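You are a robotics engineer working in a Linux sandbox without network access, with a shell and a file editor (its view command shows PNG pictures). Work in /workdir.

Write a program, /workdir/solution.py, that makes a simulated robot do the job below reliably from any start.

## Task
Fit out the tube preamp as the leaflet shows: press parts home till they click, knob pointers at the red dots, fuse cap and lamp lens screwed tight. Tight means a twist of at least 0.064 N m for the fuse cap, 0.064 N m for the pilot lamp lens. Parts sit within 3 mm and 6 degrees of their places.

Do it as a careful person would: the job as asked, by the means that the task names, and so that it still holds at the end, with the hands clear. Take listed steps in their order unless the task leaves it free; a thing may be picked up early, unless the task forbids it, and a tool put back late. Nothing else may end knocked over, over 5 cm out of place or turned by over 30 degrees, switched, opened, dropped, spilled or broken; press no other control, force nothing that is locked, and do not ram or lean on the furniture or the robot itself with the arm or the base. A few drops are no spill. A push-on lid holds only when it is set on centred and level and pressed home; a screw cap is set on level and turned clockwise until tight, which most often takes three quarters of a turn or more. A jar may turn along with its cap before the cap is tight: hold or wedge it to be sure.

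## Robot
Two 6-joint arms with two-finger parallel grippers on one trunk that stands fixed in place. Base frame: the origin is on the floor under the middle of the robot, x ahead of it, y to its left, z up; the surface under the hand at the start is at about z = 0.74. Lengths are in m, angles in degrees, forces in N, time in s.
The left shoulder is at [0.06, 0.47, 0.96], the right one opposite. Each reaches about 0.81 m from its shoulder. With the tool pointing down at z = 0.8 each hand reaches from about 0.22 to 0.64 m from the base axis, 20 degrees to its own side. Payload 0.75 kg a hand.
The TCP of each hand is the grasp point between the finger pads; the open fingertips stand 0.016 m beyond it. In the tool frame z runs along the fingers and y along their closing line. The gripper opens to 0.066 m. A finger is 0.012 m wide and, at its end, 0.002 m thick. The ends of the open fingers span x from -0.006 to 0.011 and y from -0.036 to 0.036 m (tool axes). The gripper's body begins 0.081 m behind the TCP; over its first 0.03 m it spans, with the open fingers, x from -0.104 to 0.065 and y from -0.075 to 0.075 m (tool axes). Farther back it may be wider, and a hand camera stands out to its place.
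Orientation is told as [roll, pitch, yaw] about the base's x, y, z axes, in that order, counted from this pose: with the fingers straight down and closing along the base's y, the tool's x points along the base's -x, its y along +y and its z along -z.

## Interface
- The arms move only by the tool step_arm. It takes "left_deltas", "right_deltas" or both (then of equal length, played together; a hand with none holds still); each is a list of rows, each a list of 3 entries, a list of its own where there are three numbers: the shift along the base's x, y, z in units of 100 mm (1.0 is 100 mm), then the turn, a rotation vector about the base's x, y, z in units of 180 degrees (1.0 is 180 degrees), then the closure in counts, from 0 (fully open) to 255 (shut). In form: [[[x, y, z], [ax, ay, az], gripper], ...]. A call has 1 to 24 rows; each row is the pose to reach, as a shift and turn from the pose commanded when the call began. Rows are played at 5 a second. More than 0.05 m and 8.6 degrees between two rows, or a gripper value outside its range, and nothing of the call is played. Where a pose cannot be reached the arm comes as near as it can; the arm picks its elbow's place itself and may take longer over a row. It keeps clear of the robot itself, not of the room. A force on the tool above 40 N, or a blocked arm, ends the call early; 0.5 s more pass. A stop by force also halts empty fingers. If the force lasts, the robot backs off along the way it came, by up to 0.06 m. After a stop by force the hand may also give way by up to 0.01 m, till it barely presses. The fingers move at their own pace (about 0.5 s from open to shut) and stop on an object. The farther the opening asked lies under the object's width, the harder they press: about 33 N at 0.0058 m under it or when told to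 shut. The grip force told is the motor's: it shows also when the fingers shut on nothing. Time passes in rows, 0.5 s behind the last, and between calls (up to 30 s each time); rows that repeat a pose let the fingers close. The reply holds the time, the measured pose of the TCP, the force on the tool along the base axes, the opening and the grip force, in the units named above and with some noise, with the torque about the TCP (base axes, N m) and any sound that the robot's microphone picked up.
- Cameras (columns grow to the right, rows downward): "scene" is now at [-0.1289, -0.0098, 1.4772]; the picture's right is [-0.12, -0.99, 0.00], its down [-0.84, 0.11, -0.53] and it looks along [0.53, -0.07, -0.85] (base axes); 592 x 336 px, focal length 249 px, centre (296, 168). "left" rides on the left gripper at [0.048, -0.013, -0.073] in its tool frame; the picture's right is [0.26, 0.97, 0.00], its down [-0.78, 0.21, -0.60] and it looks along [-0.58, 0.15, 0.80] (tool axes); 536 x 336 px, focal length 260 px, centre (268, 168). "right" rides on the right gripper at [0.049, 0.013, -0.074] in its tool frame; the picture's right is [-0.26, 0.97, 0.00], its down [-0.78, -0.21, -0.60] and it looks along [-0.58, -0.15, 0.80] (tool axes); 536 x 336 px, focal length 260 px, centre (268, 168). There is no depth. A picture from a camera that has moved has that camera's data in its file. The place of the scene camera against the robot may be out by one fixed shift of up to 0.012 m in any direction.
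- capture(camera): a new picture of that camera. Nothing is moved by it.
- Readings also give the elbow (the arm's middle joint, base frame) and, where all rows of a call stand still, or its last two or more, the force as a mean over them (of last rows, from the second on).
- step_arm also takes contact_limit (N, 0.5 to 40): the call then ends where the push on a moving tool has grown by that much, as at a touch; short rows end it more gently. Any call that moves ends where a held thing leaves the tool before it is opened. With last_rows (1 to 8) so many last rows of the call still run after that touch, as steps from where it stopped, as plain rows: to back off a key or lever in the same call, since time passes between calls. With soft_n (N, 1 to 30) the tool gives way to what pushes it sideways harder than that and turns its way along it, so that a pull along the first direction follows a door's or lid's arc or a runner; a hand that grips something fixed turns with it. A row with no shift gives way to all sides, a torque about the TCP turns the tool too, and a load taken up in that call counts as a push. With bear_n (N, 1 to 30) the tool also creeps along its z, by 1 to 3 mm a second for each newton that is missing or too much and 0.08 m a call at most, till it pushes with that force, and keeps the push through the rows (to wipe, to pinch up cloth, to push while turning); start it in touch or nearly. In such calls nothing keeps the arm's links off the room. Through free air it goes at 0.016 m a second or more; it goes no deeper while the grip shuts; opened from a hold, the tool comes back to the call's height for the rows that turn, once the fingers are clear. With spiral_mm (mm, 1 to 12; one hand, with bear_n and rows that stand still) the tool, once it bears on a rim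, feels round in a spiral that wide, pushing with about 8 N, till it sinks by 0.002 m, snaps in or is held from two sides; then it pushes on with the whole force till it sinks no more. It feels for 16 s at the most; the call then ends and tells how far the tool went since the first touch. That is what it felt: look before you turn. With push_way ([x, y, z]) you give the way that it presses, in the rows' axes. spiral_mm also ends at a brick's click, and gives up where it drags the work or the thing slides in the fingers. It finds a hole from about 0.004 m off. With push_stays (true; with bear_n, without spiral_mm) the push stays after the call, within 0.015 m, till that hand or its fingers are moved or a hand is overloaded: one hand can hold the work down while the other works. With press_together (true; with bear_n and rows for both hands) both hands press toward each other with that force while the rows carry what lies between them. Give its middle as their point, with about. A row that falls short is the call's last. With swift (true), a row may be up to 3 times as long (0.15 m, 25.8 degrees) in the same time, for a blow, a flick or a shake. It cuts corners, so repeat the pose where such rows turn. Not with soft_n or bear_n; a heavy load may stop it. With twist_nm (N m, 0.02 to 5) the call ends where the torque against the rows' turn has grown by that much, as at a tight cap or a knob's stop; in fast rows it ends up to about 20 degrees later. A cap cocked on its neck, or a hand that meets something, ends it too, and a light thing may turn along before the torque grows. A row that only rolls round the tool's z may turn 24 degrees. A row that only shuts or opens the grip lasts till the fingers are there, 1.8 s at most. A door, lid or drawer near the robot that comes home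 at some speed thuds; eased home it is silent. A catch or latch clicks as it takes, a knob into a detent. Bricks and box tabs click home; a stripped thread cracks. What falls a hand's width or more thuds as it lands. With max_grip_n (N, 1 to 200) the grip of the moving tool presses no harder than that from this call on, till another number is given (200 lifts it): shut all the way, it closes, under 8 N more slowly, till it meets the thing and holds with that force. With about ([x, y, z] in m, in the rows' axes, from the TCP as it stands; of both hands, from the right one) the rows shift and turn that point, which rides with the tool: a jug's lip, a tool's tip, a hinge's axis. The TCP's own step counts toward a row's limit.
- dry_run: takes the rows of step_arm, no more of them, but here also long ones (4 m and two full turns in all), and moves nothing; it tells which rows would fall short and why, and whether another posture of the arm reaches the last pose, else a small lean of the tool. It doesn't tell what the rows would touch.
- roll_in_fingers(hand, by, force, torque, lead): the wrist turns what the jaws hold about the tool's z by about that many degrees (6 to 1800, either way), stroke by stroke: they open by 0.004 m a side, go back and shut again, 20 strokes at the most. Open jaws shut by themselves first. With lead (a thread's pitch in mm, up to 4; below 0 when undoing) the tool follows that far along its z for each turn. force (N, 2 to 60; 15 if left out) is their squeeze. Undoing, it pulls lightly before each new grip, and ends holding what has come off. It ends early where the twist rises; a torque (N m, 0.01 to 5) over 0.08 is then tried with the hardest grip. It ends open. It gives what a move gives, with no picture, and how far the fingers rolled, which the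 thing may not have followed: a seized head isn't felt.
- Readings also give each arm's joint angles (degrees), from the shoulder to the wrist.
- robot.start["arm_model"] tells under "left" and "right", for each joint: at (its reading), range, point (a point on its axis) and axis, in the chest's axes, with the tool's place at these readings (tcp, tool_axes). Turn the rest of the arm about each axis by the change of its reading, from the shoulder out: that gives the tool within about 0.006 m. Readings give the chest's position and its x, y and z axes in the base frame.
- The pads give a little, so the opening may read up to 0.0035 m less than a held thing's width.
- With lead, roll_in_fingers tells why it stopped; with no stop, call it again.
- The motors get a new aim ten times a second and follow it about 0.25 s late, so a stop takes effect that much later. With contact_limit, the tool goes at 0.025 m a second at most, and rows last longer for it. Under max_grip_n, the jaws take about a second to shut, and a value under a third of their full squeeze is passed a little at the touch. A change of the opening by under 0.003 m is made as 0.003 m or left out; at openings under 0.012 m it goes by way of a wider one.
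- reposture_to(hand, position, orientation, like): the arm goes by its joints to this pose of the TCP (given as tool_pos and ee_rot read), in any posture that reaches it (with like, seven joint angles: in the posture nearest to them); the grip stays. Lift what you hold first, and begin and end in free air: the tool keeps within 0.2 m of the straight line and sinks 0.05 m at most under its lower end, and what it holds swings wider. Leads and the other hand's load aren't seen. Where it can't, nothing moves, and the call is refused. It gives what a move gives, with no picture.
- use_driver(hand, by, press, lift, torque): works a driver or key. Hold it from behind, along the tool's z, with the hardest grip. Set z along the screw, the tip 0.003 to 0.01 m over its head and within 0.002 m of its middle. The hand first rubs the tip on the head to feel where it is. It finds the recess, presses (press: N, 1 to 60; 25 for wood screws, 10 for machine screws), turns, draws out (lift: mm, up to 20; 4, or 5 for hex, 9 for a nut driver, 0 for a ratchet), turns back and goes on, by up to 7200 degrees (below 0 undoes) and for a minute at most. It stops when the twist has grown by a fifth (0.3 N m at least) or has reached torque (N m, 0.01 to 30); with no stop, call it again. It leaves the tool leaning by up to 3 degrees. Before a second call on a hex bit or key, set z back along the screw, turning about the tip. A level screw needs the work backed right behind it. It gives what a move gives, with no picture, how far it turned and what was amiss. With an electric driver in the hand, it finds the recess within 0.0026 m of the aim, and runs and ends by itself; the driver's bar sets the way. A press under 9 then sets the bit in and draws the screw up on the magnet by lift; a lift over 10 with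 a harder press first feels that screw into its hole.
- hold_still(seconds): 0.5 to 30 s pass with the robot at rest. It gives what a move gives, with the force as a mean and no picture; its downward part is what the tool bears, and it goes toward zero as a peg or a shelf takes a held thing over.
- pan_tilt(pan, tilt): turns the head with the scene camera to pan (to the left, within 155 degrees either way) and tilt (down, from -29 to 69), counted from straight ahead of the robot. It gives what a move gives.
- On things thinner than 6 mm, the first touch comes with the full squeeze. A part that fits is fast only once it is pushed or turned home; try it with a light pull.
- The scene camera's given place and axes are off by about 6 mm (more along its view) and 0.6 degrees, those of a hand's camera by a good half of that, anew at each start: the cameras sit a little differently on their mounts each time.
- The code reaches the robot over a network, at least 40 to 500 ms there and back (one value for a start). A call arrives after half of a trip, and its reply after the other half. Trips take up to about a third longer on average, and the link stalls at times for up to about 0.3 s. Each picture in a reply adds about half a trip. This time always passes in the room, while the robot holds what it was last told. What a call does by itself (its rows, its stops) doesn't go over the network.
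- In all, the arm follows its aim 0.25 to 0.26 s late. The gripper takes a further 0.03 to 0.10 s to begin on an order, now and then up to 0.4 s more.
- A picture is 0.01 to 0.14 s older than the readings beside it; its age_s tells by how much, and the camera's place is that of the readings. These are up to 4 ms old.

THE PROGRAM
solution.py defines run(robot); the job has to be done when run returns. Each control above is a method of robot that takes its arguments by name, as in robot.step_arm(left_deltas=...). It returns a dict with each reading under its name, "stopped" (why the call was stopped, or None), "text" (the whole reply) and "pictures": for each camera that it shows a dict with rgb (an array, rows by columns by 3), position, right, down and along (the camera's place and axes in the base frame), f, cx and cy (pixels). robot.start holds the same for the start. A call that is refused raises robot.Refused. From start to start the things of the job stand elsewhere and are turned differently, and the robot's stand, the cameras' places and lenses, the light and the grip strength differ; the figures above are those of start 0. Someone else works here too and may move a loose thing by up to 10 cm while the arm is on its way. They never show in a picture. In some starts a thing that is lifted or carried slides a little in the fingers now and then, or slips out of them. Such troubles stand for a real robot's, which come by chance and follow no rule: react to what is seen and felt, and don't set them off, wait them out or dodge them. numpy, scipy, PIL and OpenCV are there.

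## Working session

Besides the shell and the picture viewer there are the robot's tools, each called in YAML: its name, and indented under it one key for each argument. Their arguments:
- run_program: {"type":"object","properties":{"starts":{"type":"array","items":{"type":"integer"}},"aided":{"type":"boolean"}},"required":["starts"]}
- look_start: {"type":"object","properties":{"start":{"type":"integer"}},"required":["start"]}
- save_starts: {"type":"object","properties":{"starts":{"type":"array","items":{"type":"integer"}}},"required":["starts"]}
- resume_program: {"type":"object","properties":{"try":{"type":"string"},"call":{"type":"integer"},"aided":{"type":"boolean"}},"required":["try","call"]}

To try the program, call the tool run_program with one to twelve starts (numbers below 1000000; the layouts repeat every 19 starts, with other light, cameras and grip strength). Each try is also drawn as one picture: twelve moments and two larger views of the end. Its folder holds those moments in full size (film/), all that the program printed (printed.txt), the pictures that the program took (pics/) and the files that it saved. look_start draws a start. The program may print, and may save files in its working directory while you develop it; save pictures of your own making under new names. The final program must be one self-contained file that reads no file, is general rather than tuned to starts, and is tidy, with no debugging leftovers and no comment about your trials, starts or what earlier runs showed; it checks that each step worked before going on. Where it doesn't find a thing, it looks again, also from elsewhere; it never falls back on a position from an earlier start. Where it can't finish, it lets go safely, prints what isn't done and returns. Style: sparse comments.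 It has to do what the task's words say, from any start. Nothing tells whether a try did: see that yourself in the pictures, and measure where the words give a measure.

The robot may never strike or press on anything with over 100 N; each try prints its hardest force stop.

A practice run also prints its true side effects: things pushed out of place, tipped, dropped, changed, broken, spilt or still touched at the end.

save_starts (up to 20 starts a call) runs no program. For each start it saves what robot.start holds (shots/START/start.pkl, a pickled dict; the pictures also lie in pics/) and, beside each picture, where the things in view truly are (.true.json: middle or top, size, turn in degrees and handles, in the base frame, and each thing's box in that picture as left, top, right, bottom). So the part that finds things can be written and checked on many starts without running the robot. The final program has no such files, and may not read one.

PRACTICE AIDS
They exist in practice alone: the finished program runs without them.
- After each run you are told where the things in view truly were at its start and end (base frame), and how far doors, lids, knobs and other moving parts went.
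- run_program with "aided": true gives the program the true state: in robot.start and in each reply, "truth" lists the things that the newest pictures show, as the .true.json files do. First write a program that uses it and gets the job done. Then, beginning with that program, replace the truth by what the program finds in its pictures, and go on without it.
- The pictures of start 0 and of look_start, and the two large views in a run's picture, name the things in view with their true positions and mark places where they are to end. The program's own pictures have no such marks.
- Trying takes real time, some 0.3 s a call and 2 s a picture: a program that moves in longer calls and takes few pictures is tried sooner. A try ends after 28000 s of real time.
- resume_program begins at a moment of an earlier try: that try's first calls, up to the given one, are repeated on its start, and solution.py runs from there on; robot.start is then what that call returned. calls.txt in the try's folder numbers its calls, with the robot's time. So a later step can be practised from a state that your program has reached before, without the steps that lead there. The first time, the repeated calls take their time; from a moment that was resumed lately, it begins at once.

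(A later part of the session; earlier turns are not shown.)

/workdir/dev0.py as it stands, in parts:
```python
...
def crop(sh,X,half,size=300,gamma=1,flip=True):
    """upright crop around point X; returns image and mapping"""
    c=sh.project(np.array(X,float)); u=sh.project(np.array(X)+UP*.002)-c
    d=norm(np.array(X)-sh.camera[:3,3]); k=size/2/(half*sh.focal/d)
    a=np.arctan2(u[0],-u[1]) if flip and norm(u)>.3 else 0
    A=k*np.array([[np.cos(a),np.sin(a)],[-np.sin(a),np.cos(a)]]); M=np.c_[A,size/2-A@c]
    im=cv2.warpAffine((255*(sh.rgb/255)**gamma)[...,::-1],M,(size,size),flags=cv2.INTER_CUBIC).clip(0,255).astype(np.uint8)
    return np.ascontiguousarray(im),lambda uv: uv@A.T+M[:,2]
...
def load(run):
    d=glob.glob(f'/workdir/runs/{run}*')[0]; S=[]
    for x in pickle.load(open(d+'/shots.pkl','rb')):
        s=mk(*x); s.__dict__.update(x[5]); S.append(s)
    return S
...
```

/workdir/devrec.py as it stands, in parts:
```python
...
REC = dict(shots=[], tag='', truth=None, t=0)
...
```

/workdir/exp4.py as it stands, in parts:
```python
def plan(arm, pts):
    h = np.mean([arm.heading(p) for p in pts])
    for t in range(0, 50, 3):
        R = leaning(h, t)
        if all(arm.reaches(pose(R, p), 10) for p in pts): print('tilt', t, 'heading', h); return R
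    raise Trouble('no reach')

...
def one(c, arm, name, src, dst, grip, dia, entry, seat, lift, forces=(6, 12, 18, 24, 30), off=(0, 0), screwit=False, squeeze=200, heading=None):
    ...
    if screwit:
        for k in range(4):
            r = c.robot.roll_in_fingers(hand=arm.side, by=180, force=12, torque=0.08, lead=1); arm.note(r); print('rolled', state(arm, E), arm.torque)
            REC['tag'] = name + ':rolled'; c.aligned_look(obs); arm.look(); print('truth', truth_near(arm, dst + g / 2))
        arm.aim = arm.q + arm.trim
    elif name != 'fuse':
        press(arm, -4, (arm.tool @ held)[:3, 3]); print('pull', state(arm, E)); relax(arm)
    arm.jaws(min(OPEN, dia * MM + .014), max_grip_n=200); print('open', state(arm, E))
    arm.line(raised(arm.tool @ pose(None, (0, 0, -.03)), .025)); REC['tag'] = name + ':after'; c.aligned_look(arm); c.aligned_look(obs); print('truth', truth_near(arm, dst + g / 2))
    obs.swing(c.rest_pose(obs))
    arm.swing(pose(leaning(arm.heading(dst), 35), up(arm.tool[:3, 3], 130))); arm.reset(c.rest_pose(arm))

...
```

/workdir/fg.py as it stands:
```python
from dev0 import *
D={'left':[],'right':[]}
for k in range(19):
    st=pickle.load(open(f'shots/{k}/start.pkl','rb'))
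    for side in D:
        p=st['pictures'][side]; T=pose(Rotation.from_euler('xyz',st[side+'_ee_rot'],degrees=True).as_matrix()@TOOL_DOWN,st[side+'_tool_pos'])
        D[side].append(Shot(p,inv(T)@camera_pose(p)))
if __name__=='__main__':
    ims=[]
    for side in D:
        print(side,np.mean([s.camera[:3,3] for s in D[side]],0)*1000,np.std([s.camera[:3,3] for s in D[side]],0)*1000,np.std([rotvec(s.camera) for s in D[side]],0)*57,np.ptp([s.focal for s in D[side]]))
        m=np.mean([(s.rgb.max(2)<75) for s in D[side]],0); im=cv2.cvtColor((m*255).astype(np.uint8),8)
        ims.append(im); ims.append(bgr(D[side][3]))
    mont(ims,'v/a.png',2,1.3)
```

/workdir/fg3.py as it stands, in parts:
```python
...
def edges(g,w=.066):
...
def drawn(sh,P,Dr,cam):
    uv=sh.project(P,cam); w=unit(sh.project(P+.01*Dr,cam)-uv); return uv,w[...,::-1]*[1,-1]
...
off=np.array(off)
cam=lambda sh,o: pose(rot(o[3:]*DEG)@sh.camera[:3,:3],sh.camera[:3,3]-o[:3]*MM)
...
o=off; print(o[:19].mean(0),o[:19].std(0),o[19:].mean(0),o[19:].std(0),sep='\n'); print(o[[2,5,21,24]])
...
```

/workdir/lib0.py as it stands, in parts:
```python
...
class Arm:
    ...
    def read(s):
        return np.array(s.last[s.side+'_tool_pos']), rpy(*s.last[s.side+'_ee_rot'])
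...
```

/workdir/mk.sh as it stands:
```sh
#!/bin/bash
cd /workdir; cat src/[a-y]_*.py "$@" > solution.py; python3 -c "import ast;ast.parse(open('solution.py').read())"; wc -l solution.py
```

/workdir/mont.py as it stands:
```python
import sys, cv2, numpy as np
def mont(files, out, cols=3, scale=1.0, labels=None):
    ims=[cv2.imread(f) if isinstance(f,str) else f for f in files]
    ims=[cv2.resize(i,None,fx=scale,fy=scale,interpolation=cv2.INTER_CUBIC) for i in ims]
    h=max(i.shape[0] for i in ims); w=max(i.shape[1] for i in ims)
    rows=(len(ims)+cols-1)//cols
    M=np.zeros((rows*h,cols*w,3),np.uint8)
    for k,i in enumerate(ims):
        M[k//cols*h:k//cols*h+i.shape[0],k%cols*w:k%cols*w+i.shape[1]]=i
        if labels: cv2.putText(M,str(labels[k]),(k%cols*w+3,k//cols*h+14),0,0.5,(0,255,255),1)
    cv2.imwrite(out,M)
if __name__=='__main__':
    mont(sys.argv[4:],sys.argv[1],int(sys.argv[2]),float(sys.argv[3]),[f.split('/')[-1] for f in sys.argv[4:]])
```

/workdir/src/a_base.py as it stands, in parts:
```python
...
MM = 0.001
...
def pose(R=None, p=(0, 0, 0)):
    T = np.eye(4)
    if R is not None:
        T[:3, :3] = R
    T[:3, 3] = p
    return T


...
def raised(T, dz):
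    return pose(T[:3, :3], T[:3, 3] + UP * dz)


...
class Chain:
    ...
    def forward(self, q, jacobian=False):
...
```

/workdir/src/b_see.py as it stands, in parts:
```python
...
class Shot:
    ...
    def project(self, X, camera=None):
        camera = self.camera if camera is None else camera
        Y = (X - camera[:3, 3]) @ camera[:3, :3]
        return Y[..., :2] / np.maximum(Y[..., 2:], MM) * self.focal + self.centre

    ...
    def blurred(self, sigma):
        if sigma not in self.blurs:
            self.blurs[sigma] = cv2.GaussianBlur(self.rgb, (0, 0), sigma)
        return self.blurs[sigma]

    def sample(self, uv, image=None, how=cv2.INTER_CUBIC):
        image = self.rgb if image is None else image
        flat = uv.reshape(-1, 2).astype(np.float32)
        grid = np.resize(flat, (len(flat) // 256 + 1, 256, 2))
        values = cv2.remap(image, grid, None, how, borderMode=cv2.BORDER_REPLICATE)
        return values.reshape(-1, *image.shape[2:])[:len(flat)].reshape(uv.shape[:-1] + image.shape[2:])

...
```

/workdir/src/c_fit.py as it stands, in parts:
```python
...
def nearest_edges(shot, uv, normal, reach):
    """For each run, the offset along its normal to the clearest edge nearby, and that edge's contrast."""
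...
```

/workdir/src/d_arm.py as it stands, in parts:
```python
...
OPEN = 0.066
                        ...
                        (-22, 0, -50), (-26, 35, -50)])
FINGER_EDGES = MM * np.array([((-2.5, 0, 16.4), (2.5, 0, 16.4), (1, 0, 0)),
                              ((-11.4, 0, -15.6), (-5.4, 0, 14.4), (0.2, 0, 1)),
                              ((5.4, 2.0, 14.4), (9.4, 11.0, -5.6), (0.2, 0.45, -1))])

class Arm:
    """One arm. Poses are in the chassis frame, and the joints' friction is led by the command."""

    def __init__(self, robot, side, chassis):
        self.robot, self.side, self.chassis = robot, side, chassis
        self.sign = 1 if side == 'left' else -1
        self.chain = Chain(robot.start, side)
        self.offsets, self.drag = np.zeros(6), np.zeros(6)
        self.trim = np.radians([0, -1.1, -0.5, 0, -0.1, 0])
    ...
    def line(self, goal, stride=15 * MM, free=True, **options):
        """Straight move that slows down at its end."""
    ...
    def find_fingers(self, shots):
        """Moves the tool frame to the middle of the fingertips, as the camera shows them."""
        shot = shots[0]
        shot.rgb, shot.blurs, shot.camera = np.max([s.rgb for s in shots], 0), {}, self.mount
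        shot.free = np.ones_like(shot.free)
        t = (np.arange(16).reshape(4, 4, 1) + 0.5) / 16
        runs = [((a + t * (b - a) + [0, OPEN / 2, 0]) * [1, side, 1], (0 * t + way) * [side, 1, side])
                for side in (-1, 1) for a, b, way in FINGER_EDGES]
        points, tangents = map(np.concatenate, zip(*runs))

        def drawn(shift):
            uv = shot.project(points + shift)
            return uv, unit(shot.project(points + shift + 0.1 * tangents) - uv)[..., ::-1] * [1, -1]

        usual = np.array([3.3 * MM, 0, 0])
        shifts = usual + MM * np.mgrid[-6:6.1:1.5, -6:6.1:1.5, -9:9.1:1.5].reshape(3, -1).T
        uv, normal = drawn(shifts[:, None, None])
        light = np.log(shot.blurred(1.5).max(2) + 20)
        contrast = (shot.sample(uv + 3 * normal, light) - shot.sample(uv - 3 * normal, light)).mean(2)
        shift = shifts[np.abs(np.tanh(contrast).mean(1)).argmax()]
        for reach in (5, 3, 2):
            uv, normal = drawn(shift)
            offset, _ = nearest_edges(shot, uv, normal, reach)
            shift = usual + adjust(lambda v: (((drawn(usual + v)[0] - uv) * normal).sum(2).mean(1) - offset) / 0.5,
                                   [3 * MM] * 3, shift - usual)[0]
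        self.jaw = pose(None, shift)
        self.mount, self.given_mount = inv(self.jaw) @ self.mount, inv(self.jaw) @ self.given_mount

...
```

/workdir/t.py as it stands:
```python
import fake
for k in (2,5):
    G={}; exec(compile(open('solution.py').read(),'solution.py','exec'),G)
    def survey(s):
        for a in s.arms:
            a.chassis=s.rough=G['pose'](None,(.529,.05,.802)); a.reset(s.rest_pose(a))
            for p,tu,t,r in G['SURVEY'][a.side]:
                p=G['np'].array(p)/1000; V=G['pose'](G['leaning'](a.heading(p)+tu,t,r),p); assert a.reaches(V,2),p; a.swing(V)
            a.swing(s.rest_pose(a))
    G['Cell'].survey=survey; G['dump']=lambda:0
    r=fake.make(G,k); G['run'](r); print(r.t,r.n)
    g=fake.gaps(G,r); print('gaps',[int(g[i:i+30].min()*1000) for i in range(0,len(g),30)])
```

```bash
cd /workdir && cat >> fg3.py <<'EOF'
print(np.abs(r.fun[:38*26]).reshape(38,26)[:,[0,13]].T)
print(np.c_[off[:19],off[19:]])
ims=[]
for rr,k in (('009_start2',2),('009_start5',5)):
    st=pickle.load(open(f'shots/{k}/start.pkl','rb'))
    for side in('left','right'):
        Z=[s for s in load(rr) if s.tag=='' and s.side==side]
        sh=Z[0]; sh.rgb=np.max([s.rgb for s in Z],0); sh.blurs={}; sh.free[:]=1; sh.camera=D[side][k].camera
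        P,Dr=edges(g)
        uv,n=drawn(sh,P+G[:,None,None],Dr,sh.camera); im=np.log(sh.blurred(1.5).max(2)+20)
        d=(sh.sample(uv+3*n,im)-sh.sample(uv-3*n,im)).mean(2); wt=np.ones(26); wt[[0,13]]=4; sc=(np.tanh(d*2)*wt).mean(1); kk=np.abs(sc).argmax(); o=np.r_[G[kk]/MM,0,0,0]; print(o)
        for reach in (6,4,3,2):
            uv,n=drawn(sh,P,Dr,cam(sh,o)); s,c=nearest_edges(sh,uv,n,reach); uv=uv+s[:,None,None]*n
            r=least_squares(lambda o: np.r_[((sh.project(P,cam(sh,o))-uv)*n).sum(-1).mean(1)*wt**.5,o*np.repeat([.03,.3],3)],o,loss='soft_l1',f_scale=.3); o=r.x
        print(k,side,o,np.abs(r.fun).max(), 'cam frame shift',sh.camera[:3,:3].T@-o[:3])
EOF
python3 fg3.py | tail -34; head -3 runs/009_start5/printed.txt
```

```text
 [-2.61  8.41  9.38  0.18  0.11 -0.22]
 [ 0.64 -2.34 -1.62  0.06  0.13  0.62]
 [ 0.36  0.9   1.42  0.55 -0.23 -0.19]]
[-0.02  0.03 -0.01 -0.01 -0.   -0.02  0.01  0.02 -0.03 -0.    0.01 -0.01  0.01 -0.08 -0.01  0.   -0.01  0.01  0.02  0.02  0.01 -0.01  0.   -0.01  0.02 -0.01]
[0.07 0.04 0.16 0.14 0.08 0.17 0.03 0.07 0.04 0.1  0.21 0.05 0.04 0.05 0.05 0.04 0.06 0.04 0.06 0.15 0.06 0.06 0.07 0.06 0.08 0.15 0.05 0.2  0.3  0.04 0.05 0.11 0.05 0.04 0.44 0.04 0.05 0.04]
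[[0.25 0.02 0.09 0.57 0.13 0.62 0.01 0.21 0.05 0.31 0.25 0.08 0.02 0.09 0.04 0.01 0.12 0.02 0.13 0.06 0.01 0.08 0.18 0.12 0.09 0.3  0.15 0.99 0.43 0.01 0.06 0.02 0.05 0.13 0.07 0.02 0.01 0.11]
 [0.3  0.1  0.74 0.13 0.07 0.4  0.03 0.07 0.03 0.15 0.7  0.12 0.11 0.03 0.   0.03 0.12 0.03 0.16 0.21 0.17 0.15 0.29 0.11 0.25 0.4  0.23 0.21 0.31 0.07 0.11 0.1  0.08 0.07 0.21 0.08 0.09 0.01]]
[[-3.65  2.05  7.71  0.28 -0.14 -0.17  3.23 -3.1   0.88  0.74 -0.01  2.5 ]
 [-1.18 -2.61  1.38 -0.04 -0.19 -0.2   4.79 -0.96 -1.87 -0.38 -0.2   0.25]
 [-2.5  -0.28  0.73  0.17 -0.88  1.    0.64 -2.34 -1.62  0.06  0.13  0.62]
 [ 3.77 -6.83 -2.52  0.21  0.17  0.75 -0.04 -0.26  3.65  0.33 -0.1   0.3 ]
 [ 2.73 -0.41  0.94  0.04  0.04 -0.13  5.13 -3.66  0.38 -0.32 -0.33  0.45]
 [-2.61  8.41  9.38  0.18  0.11 -0.22  0.36  0.9   1.42  0.55 -0.23 -0.19]
 [ 1.32  5.12 -4.6   0.16 -0.11 -0.22  0.08  2.08  5.32 -0.36 -0.08 -1.01]
 [ 2.74 -0.27 -0.03  0.51 -0.07  0.01  0.24  1.27  3.82  0.02 -0.04  0.13]
 [ 0.25  2.8  -2.29  0.28  0.2  -0.55  2.19 -7.03  4.03 -0.17  0.05  2.52]
 [-0.44 -0.5  -6.15  0.35  0.06 -0.47 -3.84  5.33 11.03  0.47  1.17 -1.79]
 [ 2.8  -3.64 -2.43  0.19 -1.55  2.54 -1.92 -0.39  1.97  0.01  0.27  0.55]
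 [-2.15  2.23 -1.03  0.26 -0.15 -0.05 -1.99 -1.51  2.33 -0.24  0.1   0.44]
 [-0.87  0.75 -2.71 -0.06  0.18 -0.4  -1.47  3.27  7.28  0.12  0.1  -1.54]
 [-0.89 -3.25 -3.35  0.02  0.09 -0.45 -7.15 -0.63  2.82  0.11  0.39  0.04]
 [-2.95  1.34  1.45  0.06 -0.21 -0.65 -0.25  1.68 -1.02  0.01 -0.16  0.14]
 [-0.93 -0.66  4.9   0.54 -0.26 -0.21  9.73  4.96 14.58 -0.05  2.85 -3.  ]
 [ 1.39  2.81 -6.77  0.39 -0.31 -0.11 -0.07 -0.66 -0.15  0.31  0.25  0.27]
 [-2.88 -2.52 -0.11  0.08  0.    0.37  1.45  0.16  4.32  0.16  0.07 -0.05]
 [ 1.19  1.95 -3.08  0.07  0.02 -0.03 -2.09 -5.05  0.37 -0.57 -0.04  0.06]]
[ 1.5 -1.5 -3.   0.   0.   0. ]
2 left [ 0.92 -0.57 -2.74  0.05 -0.34 -0.26] 0.23375433277553564 cam frame shift [ 0.32 -0.8   2.82]
[ 0.  -1.5 -1.5  0.   0.   0. ]
2 right [ 0.74 -2.3  -1.55 -0.01  0.22  0.64] 0.19311905040093105 cam frame shift [ 2.41 -0.82  1.32]
[ 3.   1.5 -6.   0.   0.   0. ]
5 left [ 2.73  2.03 -4.39  0.18  0.07  0.03] 0.14205464067253293 cam frame shift [-2.67 -0.92  4.78]
[0.  1.5 1.5 0.  0.  0. ]
5 right [ 0.41  1.12  1.5   0.43 -0.14 -0.27] 0.37078276596831017 cam frame shift [-0.98  1.44 -0.8 ]
chassis [525.8  56.6 802. ] [0. 0. 1.] misfit 0.7962525134960725 67.5
6 [-1.1  0.1 -0.2  0.7  3.3 -2.6] [-2.4 -1.5  4.2  0.2 -0.1  0. ]
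5 [ 0.8  0.4 -0.8  0.5 -0.3 -3.4] [-1.3  0.6 -2.6 -0.4 -0.2 -0.2]
```

```bash
cd /workdir && python3 - <<'EOF'
import re
s=open('src/d_arm.py').read()
a=s.index('FINGER_EDGES = '); b=s.index('class Arm:')
s=s[:a]+'''FINGER_EDGES = MM * np.array([((-3, 0, 16.5), (3, 0, 16.5)), ((-20.4, 3.9, -30), (-5.55, 0, 14)),
                              ((5.5, 2.15, 14), (10.85, 11.1, -10))])


'''+s[b:]
s=s.replace('''        runs = [((a + t * (b - a) + [0, OPEN / 2, 0]) * [1, side, 1], (0 * t + way) * [side, 1, side])
                for side in (-1, 1) for a, b, way in FINGER_EDGES]''','''        runs = [((a + t * (b - a) + [0, OPEN / 2, 0]) * [1, side, 1], (0 * t + b - a) * [side, 1, side])
                for side in (-1, 1) for a, b in FINGER_EDGES]''')
s=s.replace("usual = np.array([3.3 * MM, 0, 0])","usual = np.array([2.6 * MM, 0, 0])")
s=s.replace("points + shift + 0.1 * tangents","points + shift + 0.01 * tangents")
open('src/d_arm.py','w').write(s)
s=open('exp4.py').read()
s=s.replace("arm.line(raised(arm.tool @ pose(None, (0, 0, -.03)), .025)); REC","arm.line(raised(arm.tool @ pose(None, (0, 0, -.015)), .02)); REC")
s=s.replace("for t in range(0, 50, 3):","for t in range(6, 50, 3):")
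open('exp4.py','w').write(s)
EOF
cat > t2.py <<'EOF'
from dev0 import *
for r,k in (('009_start2',2),('009_start5',5)):
    class R: start=pickle.load(open(f'shots/{k}/start.pkl','rb'))
    for side in('left','right'):
        S=[s for s in load(r) if s.tag=='' and s.side==side]
        a=Arm(R,side,np.eye(4)); a.find_fingers(S); print(len(S),a.jaw[:3,3]*1000-[2.6,0,0])
EOF
python3 t2.py; ./mk.sh exp4.py devrec.py; python3 t.py 2>&1 | grep -v "^z \|^push\|^truth" | cut -c1-150 | tail -40; sed -n 1,30p devrec.py | cut -c1-80 | grep -n "def \|Arm\."
```

```text
6 [ 1.28 -0.8  -2.42]
6 [ 0.16 -1.48 -2.17]
6 [ 2.69  2.31 -4.58]
6 [0.71 1.42 1.18]
803 solution.py
rolled d[-4.9 -6.1 -8.6] r[-1.1  1.5  0.1] F[0 0 0] [0 0 0]
rolled d[-4.9 -6.1 -8.6] r[-1.1  1.5  0.1] F[0 0 0] [0 0 0]
open d[-4.9 -6.1 -8.6] r[-1.1  1.5  0.1] F[0 0 0]
tilt 6 heading 32.1586885433497
===== cap
d[-0.3  0.8  0.7] r[0.2 0.1 0.1] F[0 0 0]
shut d[-0.3  0.8  0.7] r[0.2 0.1 0.1] F[0 0 0] 0.0
lift d[ 5.9  2.2 15.8] r[ 0.6 -1.5  0. ] F[0 0 0]
settled d[1.  3.1 2.4] r[ 0.4 -0.4  0.2] F[0 0 0]
relaxed d[-5.7 -6.1 -8.1] r[-1.   1.5  0. ] F[0 0 0]
rolled d[-5.7 -6.1 -8.1] r[-1.   1.5  0. ] F[0 0 0] [0 0 0]
rolled d[-5.7 -6.1 -8.1] r[-1.   1.5  0. ] F[0 0 0] [0 0 0]
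rolled d[-5.7 -6.1 -8.1] r[-1.   1.5  0. ] F[0 0 0] [0 0 0]
rolled d[-5.7 -6.1 -8.1] r[-1.   1.5  0. ] F[0 0 0] [0 0 0]
open d[-5.7 -6.1 -8.1] r[-1.   1.5  0. ] F[0 0 0]
tilt 15 heading 40.28817509448172
===== knob
d[3.  3.2 1.9] r[ 0.3 -0.5  0.2] F[0 0 0]
shut d[3.  3.2 1.9] r[ 0.3 -0.5  0.2] F[0 0 0] 0.0
lift d[ 2.5  0.9 11.9] r[ 0.4 -0.9 -0.1] F[0 0 0]
settled d[-0.  -0.   0.7] r[0. 0. 0.] F[0 0 0]
relaxed d[ -57.9  -69.  -170.4] r[-15.7  15.2  -0.3] F[0 0 0]
pull d[ -49.5  -59.2 -147.3] r[-13.9  13.8  -0.3] F[0 0 0]
open d[ -46.5  -56.1 -138.7] r[-13.2  13.4  -0.2] F[0 0 0]
Traceback (most recent call last):
  File "solution.py", line 801, in run
    try: _run(Spy(robot))
         ~~~~^^^^^^^^^^^^
  File "solution.py", line 744, in run
    one(c, R, 'knob', (-50, -275, -50), (-62, -30), 21, 26, 12, 3, 55)
    ~~~^^^^^^^^^^^^^^^^^^^^^^^^^^^^^^^^^^^^^^^^^^^^^^^^^^^^^^^^^^^^^^^
  File "solution.py", line 725, in one
    arm.line(raised(arm.tool @ pose(None, (0, 0, -.015)), .02)); REC['tag'] = name + ':after'; c.aligned_look(arm); c.aligned_look(obs); print('truth'
    ~~~~~~~~^^^^^^^^^^^^^^^^^^^^^^^^^^^^^^^^^^^^^^^^^^^^^^^^^^^
  File "solution.py", line 482, in line
    raise Trouble(f'out of reach for the {self.side} arm')
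Trouble: out of reach for the right arm

254.40000000000003 165
gaps [93, 92, 29, 3, 137, 207, 114, 178, 219, 46, 44, 444, 56, 42, 45, 456, 43, 42, 259, 331, 47, 47, 117]
7:_look, _note = Arm.look, Arm.note
8:def look(self):
11:def note(self, reply):
15:_send = Arm.send
17:def send(self, aims, **o):
20:Arm.send = send
21:Arm.look, Arm.note
22:def look(self):
24:def note(self, reply):
28:Arm.look, Arm.note = look, note
30:    def __init__(s, r): s._r = r
```

```bash
cd /workdir && sed -i '21,27d' devrec.py && sed -n 18,24p devrec.py | cut -c1-100 && ./mk.sh exp4.py devrec.py && cat >> t.py <<'EOF'
    i=g[:150].argmin(); q,w=r.trace[i]; print(i,[(r.K[x].forward(q[x])[:3,3]-[.529,.05,.802]).round(3) for x in q])
EOF
python3 t.py 2>&1 | grep -A1 "^gaps"
```

```text
    q0 = self.q; r = _send(self, aims, **o)
    REC['log'].append(dict(side=self.side, tag=REC['tag'], t=REC['t'], q0=q0, aims=np.array(aims), q
Arm.send = send
Arm.look, Arm.note = look, note
class Spy:
    def __init__(s, r): s._r = r
    def __getattr__(s, k):
796 solution.py
gaps [101, 101, 33, 4, 149, 207, 114, 186, 530, 32, 31, 137]
105 [array([-0.1,  0. ,  0.1]), array([-0.2, -0.1,  0.2])]
--
gaps [93, 92, 29, 3, 137, 207, 114, 178, 219, 46, 44, 444, 56, 42, 45, 456, 43, 42, 259, 331, 47, 47, 117]
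95 [array([-0. , -0. ,  0.1]), array([-0.2, -0.1,  0.2])]
```

run_program:
  starts: [2,5]
  aided: true

```text
start 2: the program ran to its end; ended at 263 s after 235 calls; force stops 0; side effects: none; picture: runs/010_start2/film.png
truly, at the start (base frame, m): preamp chassis middle [0.529, 0.05, 0.808], turned -90.0 degrees; small vacuum tube middle [0.489, 0.35, 0.788], turned -90.0 degrees; tube shield middle [0.679, -0.165, 0.783], turned -90.0 degrees; small vacuum tube middle [0.489, 0.285, 0.788], turned -90.0 degrees; tube shield middle [0.679, -0.225, 0.783], turned -90.0 degrees; small vacuum tube middle [0.549, 0.35, 0.788], turned -90.0 degrees; tube shield middle [0.617, -0.165, 0.783], turned -90.0 degrees; small vacuum tube middle [0.549, 0.285, 0.788], turned -90.0 degrees; tube shield middle [0.617, -0.225, 0.783], turned -90.0 degrees; input transformer middle [0.619, 0.355, 0.788], turned -90.0 degrees; input transformer middle [0.619, 0.28, 0.788], turned -90.0 degrees; large rectifier tube middle [0.682, 0.318, 0.8], turned -90.0 degrees; gain knob middle [0.544, -0.165, 0.761], turned -90.0 degrees; level knob middle [0.544, -0.225, 0.761], turned -90.0 degrees; gain knob middle [0.479, -0.165, 0.761], turned -90.0 degrees; level knob middle [0.479, -0.225, 0.761], turned -90.0 degrees
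truly, at the end (base frame, m): preamp chassis middle [0.529, 0.05, 0.808], turned -90.0 degrees; ceramic fuse middle [0.479, -0.285, 0.768], turned -90.0 degrees; small vacuum tube middle [0.489, 0.35, 0.788], turned -90.0 degrees; tube shield middle [0.679, -0.165, 0.783], turned -90.0 degrees; small vacuum tube middle [0.489, 0.285, 0.788], turned -90.0 degrees; tube shield middle [0.679, -0.225, 0.783], turned -90.0 degrees; small vacuum tube middle [0.549, 0.35, 0.788], turned -90.0 degrees; tube shield middle [0.617, -0.165, 0.783], turned -90.0 degrees; tube shield middle [0.531, 0.028, 0.834], turned -87.0 degrees; input transformer middle [0.619, 0.355, 0.788], turned -90.0 degrees; input transformer middle [0.553, 0.093, 0.82], turned -124.0 degrees; large rectifier tube middle [0.832, 0.127, 0.756], turned -157.0 degrees; gain knob middle [0.544, -0.165, 0.761], turned -90.0 degrees; level knob middle [0.544, -0.225, 0.761], turned -90.0 degrees; gain knob middle [0.479, -0.165, 0.761], turned -90.0 degrees; level knob middle [0.479, -0.225, 0.761], turned -90.0 degrees
0.1] F[3 3 4]
   [240 right shield:down]  | right joints allow a turn about the tool's z of: [150.0, -190.0]
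z 20 d[ 0.9  1.3 24.5] r[ 0.4 -0.3  0. ] F[0 1 5]
   [241 right shield:down]  | right joints allow a turn about the tool's z of: [150.0, -190.0]
z 12 d[ 0.9  1.1 15.4] r[ 0.4 -0.3  0.1] F[5 6 4]
   [242 right shield:down]  | right joints allow a turn about the tool's z of: [150.0, -190.0]
z 5 d[1.2 1.4 9.4] r[ 0.5 -0.3  0.1] F[3 3 4]
   [243 right shield:down]  | right joints allow a turn about the tool's z of: [150.0, -190.0]
z -3 d[1.1 1.3 2.2] r[ 0.5 -0.4  0.1] F[3 4 5]
truth ['tube [  2. -22.   1.] yaw -2 tilt 0', 'shield [  1.  -23.    3.5] yaw 5 tilt 1']
   [244 right shield:pushed]  | right joints allow a turn about the tool's z of: [150.0, -190.0] / heard: pop
push 6 d[ 1.   0.2 -0.2] r[ 0.4 -0.   0. ] F[-6 -9  7]
   [246 right shield:pushed]  | right joints allow a turn about the tool's z of: [150.0, -190.0]
push 12 d[ 0.8 -0.4 -1.3] r[ 0.3  0.2 -0.1] F[ 5  6 15]
   [247 right shield:pushed]  | right joints allow a turn about the tool's z of: [150.0, -190.0] / heard: snap
push 18 d[ 1.4 -0.2 -2.3] r[ 0.6  0.4 -0.1] F[10  9 20]
   [249 right shield:pushed]  | right joints allow a turn about the tool's z of: [150.0, -190.0]
push 24 d[  0.3  -1.4 -10.5] r[ 0.3  1.  -0.5] F[ 3  4 22]
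   [250 right shield:pushed]  | right joints allow a turn about the tool's z of: [150.0, -190.0]
push 30 d[ -0.4  -1.8 -16.5] r[ 0.1  1.6 -0.2] F[-6 -8 26]
truth ['tube [  1. -23.   1.] yaw -4 tilt 3', 'shield [  0.  -24.    0.5] yaw 3 tilt 4']
   [252 right shield:pushed]  | right joints allow a turn about the tool's z of: [150.0, -190.0]
relaxed d[ -0.6  -0.8 -17.3] r[ 0.2  1.7 -0.1] F[11 12 -2]
   [253 right shield:pushed]  | right joints allow a turn about the tool's z of: [150.0, -190.0]
pull d[ -0.3  -0.3 -17.1] r[ 0.5  1.7 -0.4] F[ 13  14 -11]
   [254 right shield:pushed]  | right joints allow a turn about the tool's z of: [150.0, -190.0]
   [256 right shield:pushed]  | right joints allow a turn about the tool's z of: [150.0, -190.0]
open d[ -0.5  -0.1 -18.7] r[ 0.5  1.6 -0.4] F[11 12  0]
   [257 right shield:pushed]  | right joints allow a turn about the tool's z of: [150.0, -190.0]
truth ['tube [  1. -23.   1.] yaw -5 tilt 0', 'shield [  2.  -22.    0.5] yaw 3 tilt 0']
   [260 left shield:after]  | left joints allow a turn about the tool's z of: [170.0, -180.0]
   [261 right shield:after]  | right joints allow a turn about the tool's z of: [170.0, -170.0]

start 5: the program ran to its end; ended at 514 s after 249 calls; force stops 1, the hardest at 40 N; side effects: none; picture: runs/010_start5/film.png
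truly, at the start (base frame, m): preamp chassis middle [0.529, 0.05, 0.808], turned -90.0 degrees; small vacuum tube middle [0.489, 0.35, 0.788], turned -90.0 degrees; tube shield middle [0.679, -0.165, 0.783], turned -90.0 degrees; small vacuum tube middle [0.489, 0.285, 0.788], turned -90.0 degrees; tube shield middle [0.679, -0.225, 0.783], turned -90.0 degrees; small vacuum tube middle [0.549, 0.35, 0.788], turned -90.0 degrees; tube shield middle [0.617, -0.165, 0.783], turned -90.0 degrees; small vacuum tube middle [0.549, 0.285, 0.788], turned -90.0 degrees; tube shield middle [0.617, -0.225, 0.783], turned -90.0 degrees; input transformer middle [0.619, 0.355, 0.788], turned -90.0 degrees; input transformer middle [0.619, 0.28, 0.788], turned -90.0 degrees; large rectifier tube middle [0.682, 0.318, 0.8], turned -90.0 degrees; gain knob middle [0.544, -0.165, 0.761], turned -90.0 degrees; level knob middle [0.544, -0.225, 0.761], turned -90.0 degrees; gain knob middle [0.479, -0.165, 0.761], turned -90.0 degrees; level knob middle [0.479, -0.225, 0.761], turned -90.0 degrees
truly, at the end (base frame, m): preamp chassis middle [0.529, 0.05, 0.808], turned -90.0 degrees; small vacuum tube middle [0.489, 0.35, 0.788], turned -90.0 degrees; tube shield middle [0.679, -0.165, 0.783], turned -90.0 degrees; small vacuum tube middle [0.489, 0.285, 0.788], turned -90.0 degrees; tube shield middle [0.679, -0.225, 0.783], turned -90.0 degrees; tube shield middle [0.617, -0.165, 0.783], turned -90.0 degrees; small vacuum tube middle [0.549, 0.285, 0.788], turned -90.0 degrees; tube shield middle [0.617, -0.225, 0.783], turned -90.0 degrees; input transformer middle [0.619, 0.355, 0.788], turned -90.0 degrees; input transformer middle [0.619, 0.28, 0.788], turned -90.0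 degrees; large rectifier tube middle [0.682, 0.318, 0.8], turned -90.0 degrees; gain knob middle [0.544, -0.165, 0.761], turned -90.0 degrees; level knob middle [0.544, -0.225, 0.761], turned -90.0 degrees; gain knob middle [0.479, -0.165, 0.761], turned -90.0 degrees; level knob middle [0.533, -0.282, 0.761], turned -88.0 degrees; fuse cap middle [0.471, -0.081, 0.829], turned 139.0 degrees
 of: [160.0, -190.0]
z 0 d[3.2 2.9 7. ] r[ 0.6 -0.7 -0.1] F[0 1 4]
   [491 right knob:down]  | right joints allow a turn about the tool's z of: [160.0, -190.0]
z -3 d[3.7 3.1 5.3] r[ 0.8 -0.8 -0.1] F[2 3 5]
truth []
   [494 right knob:pushed]  | right joints allow a turn about the tool's z of: [160.0, -190.0]
push 6 d[4.4 3.4 2.7] r[ 1.  -1.  -0.2] F[ -8 -10   5]
   [495 right knob:pushed]  | right joints allow a turn about the tool's z of: [160.0, -190.0]
push 12 d[4.6 3.3 2.5] r[ 1.  -1.  -0.2] F[-2 -4 15]
   [497 right knob:pushed]  | right joints allow a turn about the tool's z of: [160.0, -190.0]
push 18 d[4.8 3.  2.1] r[ 1.  -1.  -0.2] F[-10 -13  20]
   [498 right knob:pushed]  | right joints allow a turn about the tool's z of: [160.0, -190.0]
push 24 d[4.9 2.9 2.1] r[ 1.1 -1.  -0.3] F[ 3  3 30]
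   [500 right knob:pushed] stopped in row 4 (right hand): the force on the tool passed its limit at 40 N (the readings are from after the stop); the commanded pose is now the measured one | right joints allow a turn about the tool's z of: [160.0, -190.0] / stops so far: 1, the hardest at 40 N / stopped in row 4 (right hand): the force on the tool passed its limit at 40 N (the readings are from after the stop); the commanded pose is now the measured one
push 30 d[8.  1.3 0.4] r[ 1.3 -0.7 -0.8] F[-4 -5 -2]
truth []
   [502 right knob:pushed]  | right joints allow a turn about the tool's z of: [160.0, -190.0] / stops so far: 1, the hardest at 40 N
relaxed d[6.4 3.7 2. ] r[ 1.4 -0.9 -0.5] F[ 5  7 -7]
   [503 right knob:pushed]  | right joints allow a turn about the tool's z of: [160.0, -190.0] / stops so far: 1, the hardest at 40 N
pull d[ 9.9 11.8 23.8] r[ 3.4 -2.6 -0.1] F[ 7  8 -5]
   [504 right knob:pushed]  | right joints allow a turn about the tool's z of: [160.0, -190.0] / stops so far: 1, the hardest at 40 N
   [505 right knob:pushed]  | right joints allow a turn about the tool's z of: [160.0, -190.0] / stops so far: 1, the hardest at 40 N
open d[10.2 15.2 30.3] r[ 3.9 -3.1  0.4] F[-5 -7 -5]
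   [507 right knob:pushed]  | right joints allow a turn about the tool's z of: [160.0, -190.0] / stops so far: 1, the hardest at 40 N
truth []
   [510 left knob:after]  | left joints allow a turn about the tool's z of: [180.0, -170.0] / stops so far: 1, the hardest at 40 N
   [512 right knob:after]  | right joints allow a turn about the tool's z of: [170.0, -180.0] / stops so far: 1, the hardest at 40 N
   [514 right knob:after]  | stops so far: 1, the hardest at 40 N
```

```bash
cd /workdir && f() { sed -E "s/ \| (left|right) joints allow a turn about the tool's z of: \[[-0-9., ]*\]/ |/; s/ \/ stops so far.*//" $1 | grep -v '\] *| *$' | cut -c1-260; }; f runs/010_start2/printed.txt
```

```text
chassis [530.5  54.4 800.5] [0.  0.  0.9] 62.6
6 [-2.  -0.2  0.4  3.7  1.   4.4] [ 0.5 -1.5  2.1 -0.3  0.  -0.1] jaw [ 3.6 -0.2 -0.2]
6 [ 0.7  0.1 -0.1 -0.4 -2.4  0.7] [ 1.7 -1.4 -0.3  0.2 -0.1 -0.1] jaw [ 3.9  0.4 -1.5]
tilt 33 heading -27.19504871477344
===== rect
truth ['tube [153. 268. -43.] yaw 0 tilt 0']
d[-0.1  0.8  1.1] r[ 0.1 -0.1  0.1] F[-14   3   4]
shut d[0.8 0.3 1.1] r[-0.2 -0.1  0.2] F[-18   2   4] 0.0279
lift d[-1.1 -0.2 -7.5] r[-0.3  0.7  0.1] F[ 3 -1 -8]
settled d[-0.   0.1  0.4] r[-0.   0.3 -0.2] F[-2  1  2]
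truth ['tube [ 63. -22.  12.] yaw 0 tilt 0']
z 7 d[1.9 0.7 7.3] r[-0.1 -0.3  0.5] F[0 0 3]
z 4 d[1.8 1.1 5.4] r[-0.1 -0.3  0.5] F[ 4 -3  4]
z 2 d[2.1 0.7 5.3] r[-0.2 -0.5  0.5] F[-4  4  5]
z -0 d[ 2.7 -0.1  5.5] r[-0.3 -0.7  0.4] F[-7  8  6]
z -3 d[ 3.2 -0.5  5.4] r[-0.4 -0.9  0.4] F[-12  11   7]
truth ['tube [ 66. -22.   8.] yaw 1 tilt 1']
push 6 d[ 3.6 -1.   5.4] r[-0.2 -1.2  0.3] F[0 0 9]
push 12 d[ 3.6 -0.9  5.2] r[-0.  -1.1  0.5] F[-9 10 16]
truth ['tube [ 66. -23.   8.] yaw 1 tilt 1']
relaxed d[ 4.3 -1.8  6.4] r[-0.3 -1.5  0.7] F[ 10 -10   0]
pull d[ 8.8 -4.4 18.1] r[-1.1 -3.   0.9] F[ 0  1 -6]
open d[10.4 -4.8 20.9] r[-1.4 -3.4  1.1] F[ 10 -10   1]
truth []
tilt 18 heading -27.30547772750791
===== xfmr
truth ['transformer [ 90.  230.  -43.5] yaw 0 tilt 0']
d[-0.2  0.9  0. ] r[0.1 0.1 0. ] F[-9  4  3]
shut d[-0.1  0.8 -0.4] r[0.1 0.  0.2] F[ 4 -2  4] 0.0347
lift d[-1.1  0.1 -3.6] r[0.1 0.3 0.2] F[ 9 -3 -8]
settled d[ 1.  -0.9  2. ] r[-0.1 -0.4  0.1] F[ 9 -7  1]
truth ['transformer [64.  50.  10.5] yaw 0 tilt 2']
z 7 d[ 0.1 -0.1  6.7] r[ 0.1 -0.2  0.1] F[ 9 -6  1]
z 4 d[ 0.  -0.   6.3] r[ 0.1 -0.2  0.1] F[-4  3  0]
z 2 d[ 0.7 -0.4  6.3] r[-0.  -0.3  0. ] F[ 2 -1  2]
z -0 d[ 1.3 -1.1  6.1] r[-0.2 -0.5  0.1] F[ 15 -10   8]
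z -3 d[ 1.6 -1.4  6.1] r[-0.4 -0.7  0.2] F[ 2 -1  6]
truth ['transformer [64.  49.   7.5] yaw 0 tilt 2']
push 6 d[ 1.5 -1.3  6.1] r[-0.5 -0.9  0.1] F[ 5 -3  7]
push 12 d[ 1.1 -1.   5.9] r[-0.4 -0.8 -0.1] F[ 14 -10  16]
truth ['transformer [63.  50.   7.5] yaw 0 tilt 2']
relaxed d[ 1.  -0.8  6. ] r[-0.3 -0.8 -0.2] F[ 6 -4 -3]
pull d[ 3.4 -3.  14.7] r[-1.  -1.7 -0.2] F[ 5 -4 -8]
open d[ 3.9 -3.2 15.2] r[-1.2 -2.  -0.2] F[14 -9 -2]
truth []
tilt 18 heading -32.48859534101221
===== tube
truth ['tube [ 20. 235. -43.] yaw 0 tilt 0']
d[-0.6 -0.6  0.6] r[-0.1  0.1 -0.2] F[-11   4   2]
shut d[-0.3 -0.2  1.2] r[-0.1  0.4 -0.1] F[-10   4   2] 0.0192
lift d[ 0.7  1.  -0.3] r[-0.1  0.   0.2] F[ 7 -2 -8]
settled d[ 0.2  0.2 -4. ] r[ 0.3 -0.  -0. ] F[ 13 -13   0]
truth ['tube [  1. -22.   7.] yaw -1 tilt 1']
z 7 d[0.3 0.2 3.7] r[ 0.1 -0.1 -0.3] F[ 13 -14   2]
z 4 d[0.4 0.2 3. ] r[ 0.1 -0.1 -0.3] F[ 8 -8  2]
z 2 d[0.1 0.1 1.9] r[ 0.   0.  -0.3] F[ 8 -7  2]
z -0 d[ 0.3 -0.   0.1] r[ 0.  -0.  -0.3] F[ 6 -7  2]
z -3 d[ 0.5 -0.2 -0.5] r[-0.  -0.1 -0.3] F[ 7 -7  7]
truth ['tube [  2. -22.   2.] yaw -1 tilt 1']
push 6 d[ 0.4  0.1 -0.8] r[-0.1 -0.2 -0.3] F[0 1 9]
push 12 d[ 0.4  0.5 -1. ] r[-0.1  0.1 -0.2] F[-6  6 14]
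   [190 left tube:pushed]  | / heard: snap
push 18 d[ 0.8  0.3 -1.7] r[-0.3  0.  -0.2] F[ 9 -9 22]
push 24 d[ 0.4  0.6 -3.7] r[-0.5  0.4 -0.1] F[-2  3 26]
push 30 d[ -2.9   2.9 -13. ] r[-0.1  1.4  0.1] F[ 12 -11  32]
truth ['tube [  2. -22.   1.] yaw -2 tilt 0']
relaxed d[ -3.3   3.1 -12.7] r[-0.4  1.5  0.2] F[ 18 -19   0]
pull d[ -3.4   2.9 -12.2] r[-0.5  1.4  0.4] F[ 23 -23  -7]
open d[ -4.4   2.9 -12.3] r[-0.5  1.7  0.4] F[-5  5 -3]
truth ['tube [  2. -22.   1.] yaw -2 tilt 0']
tilt 36 heading 34.45604403080455
===== shield
truth ['shield [  88.  -275.   -50.5] yaw 0 tilt 0']
d[-0.2  0.8  0.2] r[0.2 0.1 0.4] F[1 0 4]
shut d[ 0.2 -0.2 -0.6] r[ 0.2 -0.1 -0.1] F[2 1 2] 0.0232
lift d[-2.1 -0.7 -5.2] r[-0.3  0.7 -0.3] F[11  4 -8]
settled d[ 0.4 -0.3 -3.6] r[ 0.1 -0.   0. ] F[8 8 3]
truth ['shield [  0.  -24.   58.5] yaw 5 tilt 1']
z 59 d[ 0.5 -0.4 57.1] r[ 0.1 -0.  -0.1] F[-1 -2  1]
z 51 d[ 1.3  0.5 55.1] r[ 0.4 -0.4 -0.1] F[4 5 5]
z 44 d[ 1.2  0.6 48.4] r[ 0.4 -0.4 -0. ] F[2 3 5]
z 36 d[ 0.9  0.7 41. ] r[ 0.4 -0.4  0. ] F[2 3 5]
z 28 d[ 0.9  0.8 33.2] r[ 0.4 -0.4 -0.1] F[3 3 4]
z 20 d[ 0.9  1.3 24.5] r[ 0.4 -0.3  0. ] F[0 1 5]
z 12 d[ 0.9  1.1 15.4] r[ 0.4 -0.3  0.1] F[5 6 4]
z 5 d[1.2 1.4 9.4] r[ 0.5 -0.3  0.1] F[3 3 4]
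z -3 d[1.1 1.3 2.2] r[ 0.5 -0.4  0.1] F[3 4 5]
truth ['tube [  2. -22.   1.] yaw -2 tilt 0', 'shield [  1.  -23.    3.5] yaw 5 tilt 1']
   [244 right shield:pushed]  | / heard: pop
push 6 d[ 1.   0.2 -0.2] r[ 0.4 -0.   0. ] F[-6 -9  7]
push 12 d[ 0.8 -0.4 -1.3] r[ 0.3  0.2 -0.1] F[ 5  6 15]
   [247 right shield:pushed]  | / heard: snap
push 18 d[ 1.4 -0.2 -2.3] r[ 0.6  0.4 -0.1] F[10  9 20]
push 24 d[  0.3  -1.4 -10.5] r[ 0.3  1.  -0.5] F[ 3  4 22]
push 30 d[ -0.4  -1.8 -16.5] r[ 0.1  1.6 -0.2] F[-6 -8 26]
truth ['tube [  1. -23.   1.] yaw -4 tilt 3', 'shield [  0.  -24.    0.5] yaw 3 tilt 4']
relaxed d[ -0.6  -0.8 -17.3] r[ 0.2  1.7 -0.1] F[11 12 -2]
pull d[ -0.3  -0.3 -17.1] r[ 0.5  1.7 -0.4] F[ 13  14 -11]
open d[ -0.5  -0.1 -18.7] r[ 0.5  1.6 -0.4] F[11 12  0]
truth ['tube [  1. -23.   1.] yaw -5 tilt 0', 'shield [  2.  -22.    0.5] yaw 3 tilt 0']
```

```bash
cd /workdir && f() { sed -E "s/ \| (left|right) joints allow a turn about the tool's z of: \[[-0-9., ]*\]/ |/; s/ \/ stops so far.*//" $1 | grep -v '\] *| *$' | cut -c1-330; }; f runs/010_start5/printed.txt | head -90
```

```text
chassis [525.7  57.  802.6] [0.  0.  0.9] 66.4
6 [-1.1  0.1 -0.2  0.7  3.3 -2.7] [-2.5 -1.3  3.5  0.2 -0.1  0. ] jaw [ 3.9 -0.1 -0.8]
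5 [ 0.8  0.4 -0.8  0.5 -0.2 -3.4] [-1.1  0.9 -2.5 -0.4 -0.3 -0.3] jaw [ 4.  -0.1 -1.2]
tilt 6 heading 33.22239035784377
===== fuse
truth ['fuse [ -50. -335.  -50.] yaw 0 tilt 0']
d[-0.7  0.1 -0.7] r[ 0.  -0.2 -0.1] F[3 0 4]
shut d[-1.8 -0.4 -2.3] r[0.2 0.2 0.3] F[-3 -1  4] 0.0053
lift d[-1.6 -0.8 -2.7] r[-0.   0.9 -0. ] F[-1 -1 -7]
settled d[ 0.1 -0.2  0.2] r[-0.   0.3 -0.4] F[4 3 4]
truth ['fuse [ -58. -131.   22.] yaw -5 tilt 4']
z 9 d[ 0.3 -0.5  8.2] r[ 0.  -0.  -0.3] F[8 8 7]
z 6 d[-0.9 -0.7  4. ] r[ 0.  -0.  -0.2] F[5 4 4]
z 3 d[-0.8 -0.6  2.9] r[ 0.1 -0.1 -0.2] F[3 2 4]
z 0 d[-0.4 -0.5  0. ] r[ 0.1 -0.1 -0.2] F[2 2 4]
z -3 d[-0.3 -0.5 -2.1] r[ 0.1 -0.2 -0.1] F[2 1 5]
truth ['fuse [ -59. -131.    9.] yaw -7 tilt 4']
truth ['fuse [ -58. -131.    8.] yaw -7 tilt 4']
relaxed d[-0.5 -1.3 -5.1] r[-0.  -0.3  0.1] F[ 6  7 -2]
open d[-0.4 -1.5 -5.1] r[-0.  -0.3  0.2] F[11 10 -1]
truth ['fuse [ -58. -131.   -0.] yaw -9 tilt 0']
tilt 6 heading 32.22844743205479
===== lens
truth []
d[-0.2 -0.6 -0.5] r[-0.1  0.1 -0. ] F[2 1 3]
shut d[-0.3 -0.6 -0.8] r[-0.1  0.1  0.1] F[0 1 5] 0.0194
lift d[-1.2 -0.5 -5.8] r[-0.2  0.4 -0.1] F[ 9  3 -7]
settled d[ 0.8 -0.4 -2.7] r[-0.   0.1  0.1] F[ 9 10 -2]
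truth []
z 10 d[ 2.7  0.2 10.8] r[ 0.2 -0.2 -0.3] F[14 14 -1]
z 7 d[ 3.2  1.5 10.8] r[ 0.6 -0.5 -0.3] F[15 16  0]
z 4 d[ 3.7  1.9 10.7] r[ 0.7 -0.7 -0.3] F[3 4 0]
z 0 d[3.8 1.9 7.2] r[ 0.8 -0.8 -0.3] F[5 5 0]
z -3 d[4.1 2.1 6.5] r[ 1.  -0.9 -0.3] F[6 6 1]
truth []
push 4 d[ 2.  -0.4  3.8] r[ 0.3 -0.2 -0.3] F[-14 -16  -1]
truth []
relaxed d[2.2 0.1 5.3] r[ 0.3 -0.3 -0.6] F[-4 -5 -6]
   [180 right lens:pushed] the grip shut on nothing | fingers rolled: 130.0 / strokes: 2 / stopped: the grip shut on nothing
rolled d[7.5 7.  9.3] r[  11.5    6.2 -117. ] F[-4 -5 -1] [ 0.1 -0.2  0. ]
truth []
   [183 right lens:rolled] the jaws are shut, and hold nothing | fingers rolled: 0.0 / strokes: 0 / stopped: the jaws are shut, and hold nothing
rolled d[7.6 7.1 9.4] r[  11.5    6.2 -117. ] F[-4 -4 -1] [ 0.2 -0.1 -0. ]
truth []
   [185 right lens:rolled] the jaws are shut, and hold nothing | fingers rolled: 0.0 / strokes: 0 / stopped: the jaws are shut, and hold nothing
rolled d[7.6 7.1 9.5] r[  11.5    6.2 -117. ] F[-3 -3  0] [ 0.1 -0.1  0. ]
truth []
   [188 right lens:rolled] the jaws are shut, and hold nothing | fingers rolled: 0.0 / strokes: 0 / stopped: the jaws are shut, and hold nothing
rolled d[7.6 7.1 9.6] r[  11.5    6.2 -117. ] F[-3 -2  0] [ 0.1 -0.1 -0. ]
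truth []
open d[7.5 7.1 9.6] r[  11.5    6.2 -117. ] F[-2 -2  1]
truth []
tilt 6 heading 31.804340659199113
===== cap
truth []
d[ 0.7 -0.1  0.2] r[-0.1  0.  -0. ] F[-13  -6   4]
shut d[1.7 0.6 0.7] r[-0.1 -0.2 -0. ] F[-8 -2  4] 0.0201
lift d[ 0.2  0.  -1.8] r[-0.1  0.   0. ] F[ 5  1 -8]
settled d[-0.6 -0.2 -0.8] r[-0.1  0.3  0.2] F[-4 -5  1]
truth ['fuse [ -58. -131.   -0.] yaw -9 tilt 0']
z 16 d[ 0.8 -0.3 15.5] r[-0.1 -0.1  0.2] F[3 5 4]
z 11 d[ 1.7 -0.6 12.8] r[ 0.  -0.2  0.2] F[2 3 5]
z 6 d[ 0.6 -1.8  7.1] r[-0.  -0.1  0.2] F[2 2 5]
z 2 d[ 0.6 -1.5  2.7] r[ 0.  -0.2  0.2] F[1 2 5]
z -3 d[ 0.9 -1.3  2.3] r[ 0.1 -0.3  0.2] F[ 3  3 12]
truth ['cap [ -56. -133.   20.] yaw 0 tilt 1']
push 4 d[ 1.1 -1.3  2.3] r[ 0.3 -0.5 -0. ] F[6 6 9]
truth []
relaxed d[ 1.  -1.3  2.2] r[ 0.4 -0.7 -0. ] F[16 14  2]
   [278 right cap:pushed] the arm has no room for the strokes | fingers rolled: 143.0 / strokes: 5 / stopped: the arm has no room for the strokes
rolled d[0.1 1.3 1.8] r[  15.3   10.1 -159.1] F[3 5 2] [-0.2  0.1 -0. ]
truth ['cap [ -58. -131.   15.] yaw 231 tilt 0']
   [311 right cap:rolled] the force on the tool changed by as much as was asked; the commanded pose is now the measured one | stopped: the force on the tool changed by as much as was asked; the commanded pose is now the measured one / fingers rolled: 0.0 / strokes: 0
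rolled d[-3.2 -1.  10.7] r[  12.6    9.5 -159.6] F[ 5  5 -2] [ 0.1 -0.2 -0. ]
truth ['cap [ -58. -131.   15.] yaw 231 tilt 0']
   [383 right cap:rolled]  | fingers rolled: 3.0 / strokes: 3
rolled d[ -1.5  -5.3 -15. ] r[  10.2   10.1 -161.3] F[10 11 -2] [-0.2  0.1  0.1]
truth ['cap [ -58. -131.   15.] yaw 230 tilt 0']
   [442 right cap:rolled] the force on the tool changed by as much as was asked; the commanded pose is now the measured one | stopped: the force on the tool changed by as much as was asked; the commanded pose is now the measured one / fingers rolled: 2.0 / strokes: 2
rolled d[-6.  -8.9  5.6] r[   9.4    9.6 -161.4] F[ 7  6 -2] [ 0.2 -0.1 -0. ]
truth ['cap [ -58. -131.   15.] yaw 229 tilt 0']
open d[ -7.  -10.1   5.7] r[   8.9    9.3 -161.5] F[ 2  2 -3]
truth ['cap [ -58. -131.   15.] yaw 229 tilt 0']
tilt 18 heading 39.88810245917679
===== knob
truth []
d[-0.6 -0.6 -0.5] r[-0.1  0.3 -0.3] F[-3 -1  4]
shut d[-1.1 -0.8 -0.9] r[-0.1  0.3  0.2] F[4 2 3] 0.0
lift d[-0.7 -1.8 -0.9] r[-0.1  0.3  0.2] F[ 3  1 -8]
settled d[ 0.2 -0.6  0.9] r[-0.  -0.1 -0.1] F[-15 -19   1]
```

```bash
cd /workdir && cat > t2.py <<'EOF'
from dev0 import *
S=load('010_start5'); ims=[];lab=[]
for s in S:
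    n,_,st=s.tag.partition(':')
    if n in('lens','cap') and st in('at','hover','down','pushed','rolled','after'):
        X={'lens':(-.058,-.083,.015),'cap':(-.058,-.131,.025)}[n] if st!='at' else {'lens':(.088,-.335,-.04),'cap':(.015,-.335,-.04)}[n]
        if st in('rolled',) and s.side=='right': continue
        ims.append(crop(s,X,.035,220,.8)[0]); lab.append(s.tag+' '+s.side[0])
mont(ims,'v/a.png',7,1,lab)
EOF
python3 t2.py
```

```text
(no output)
```

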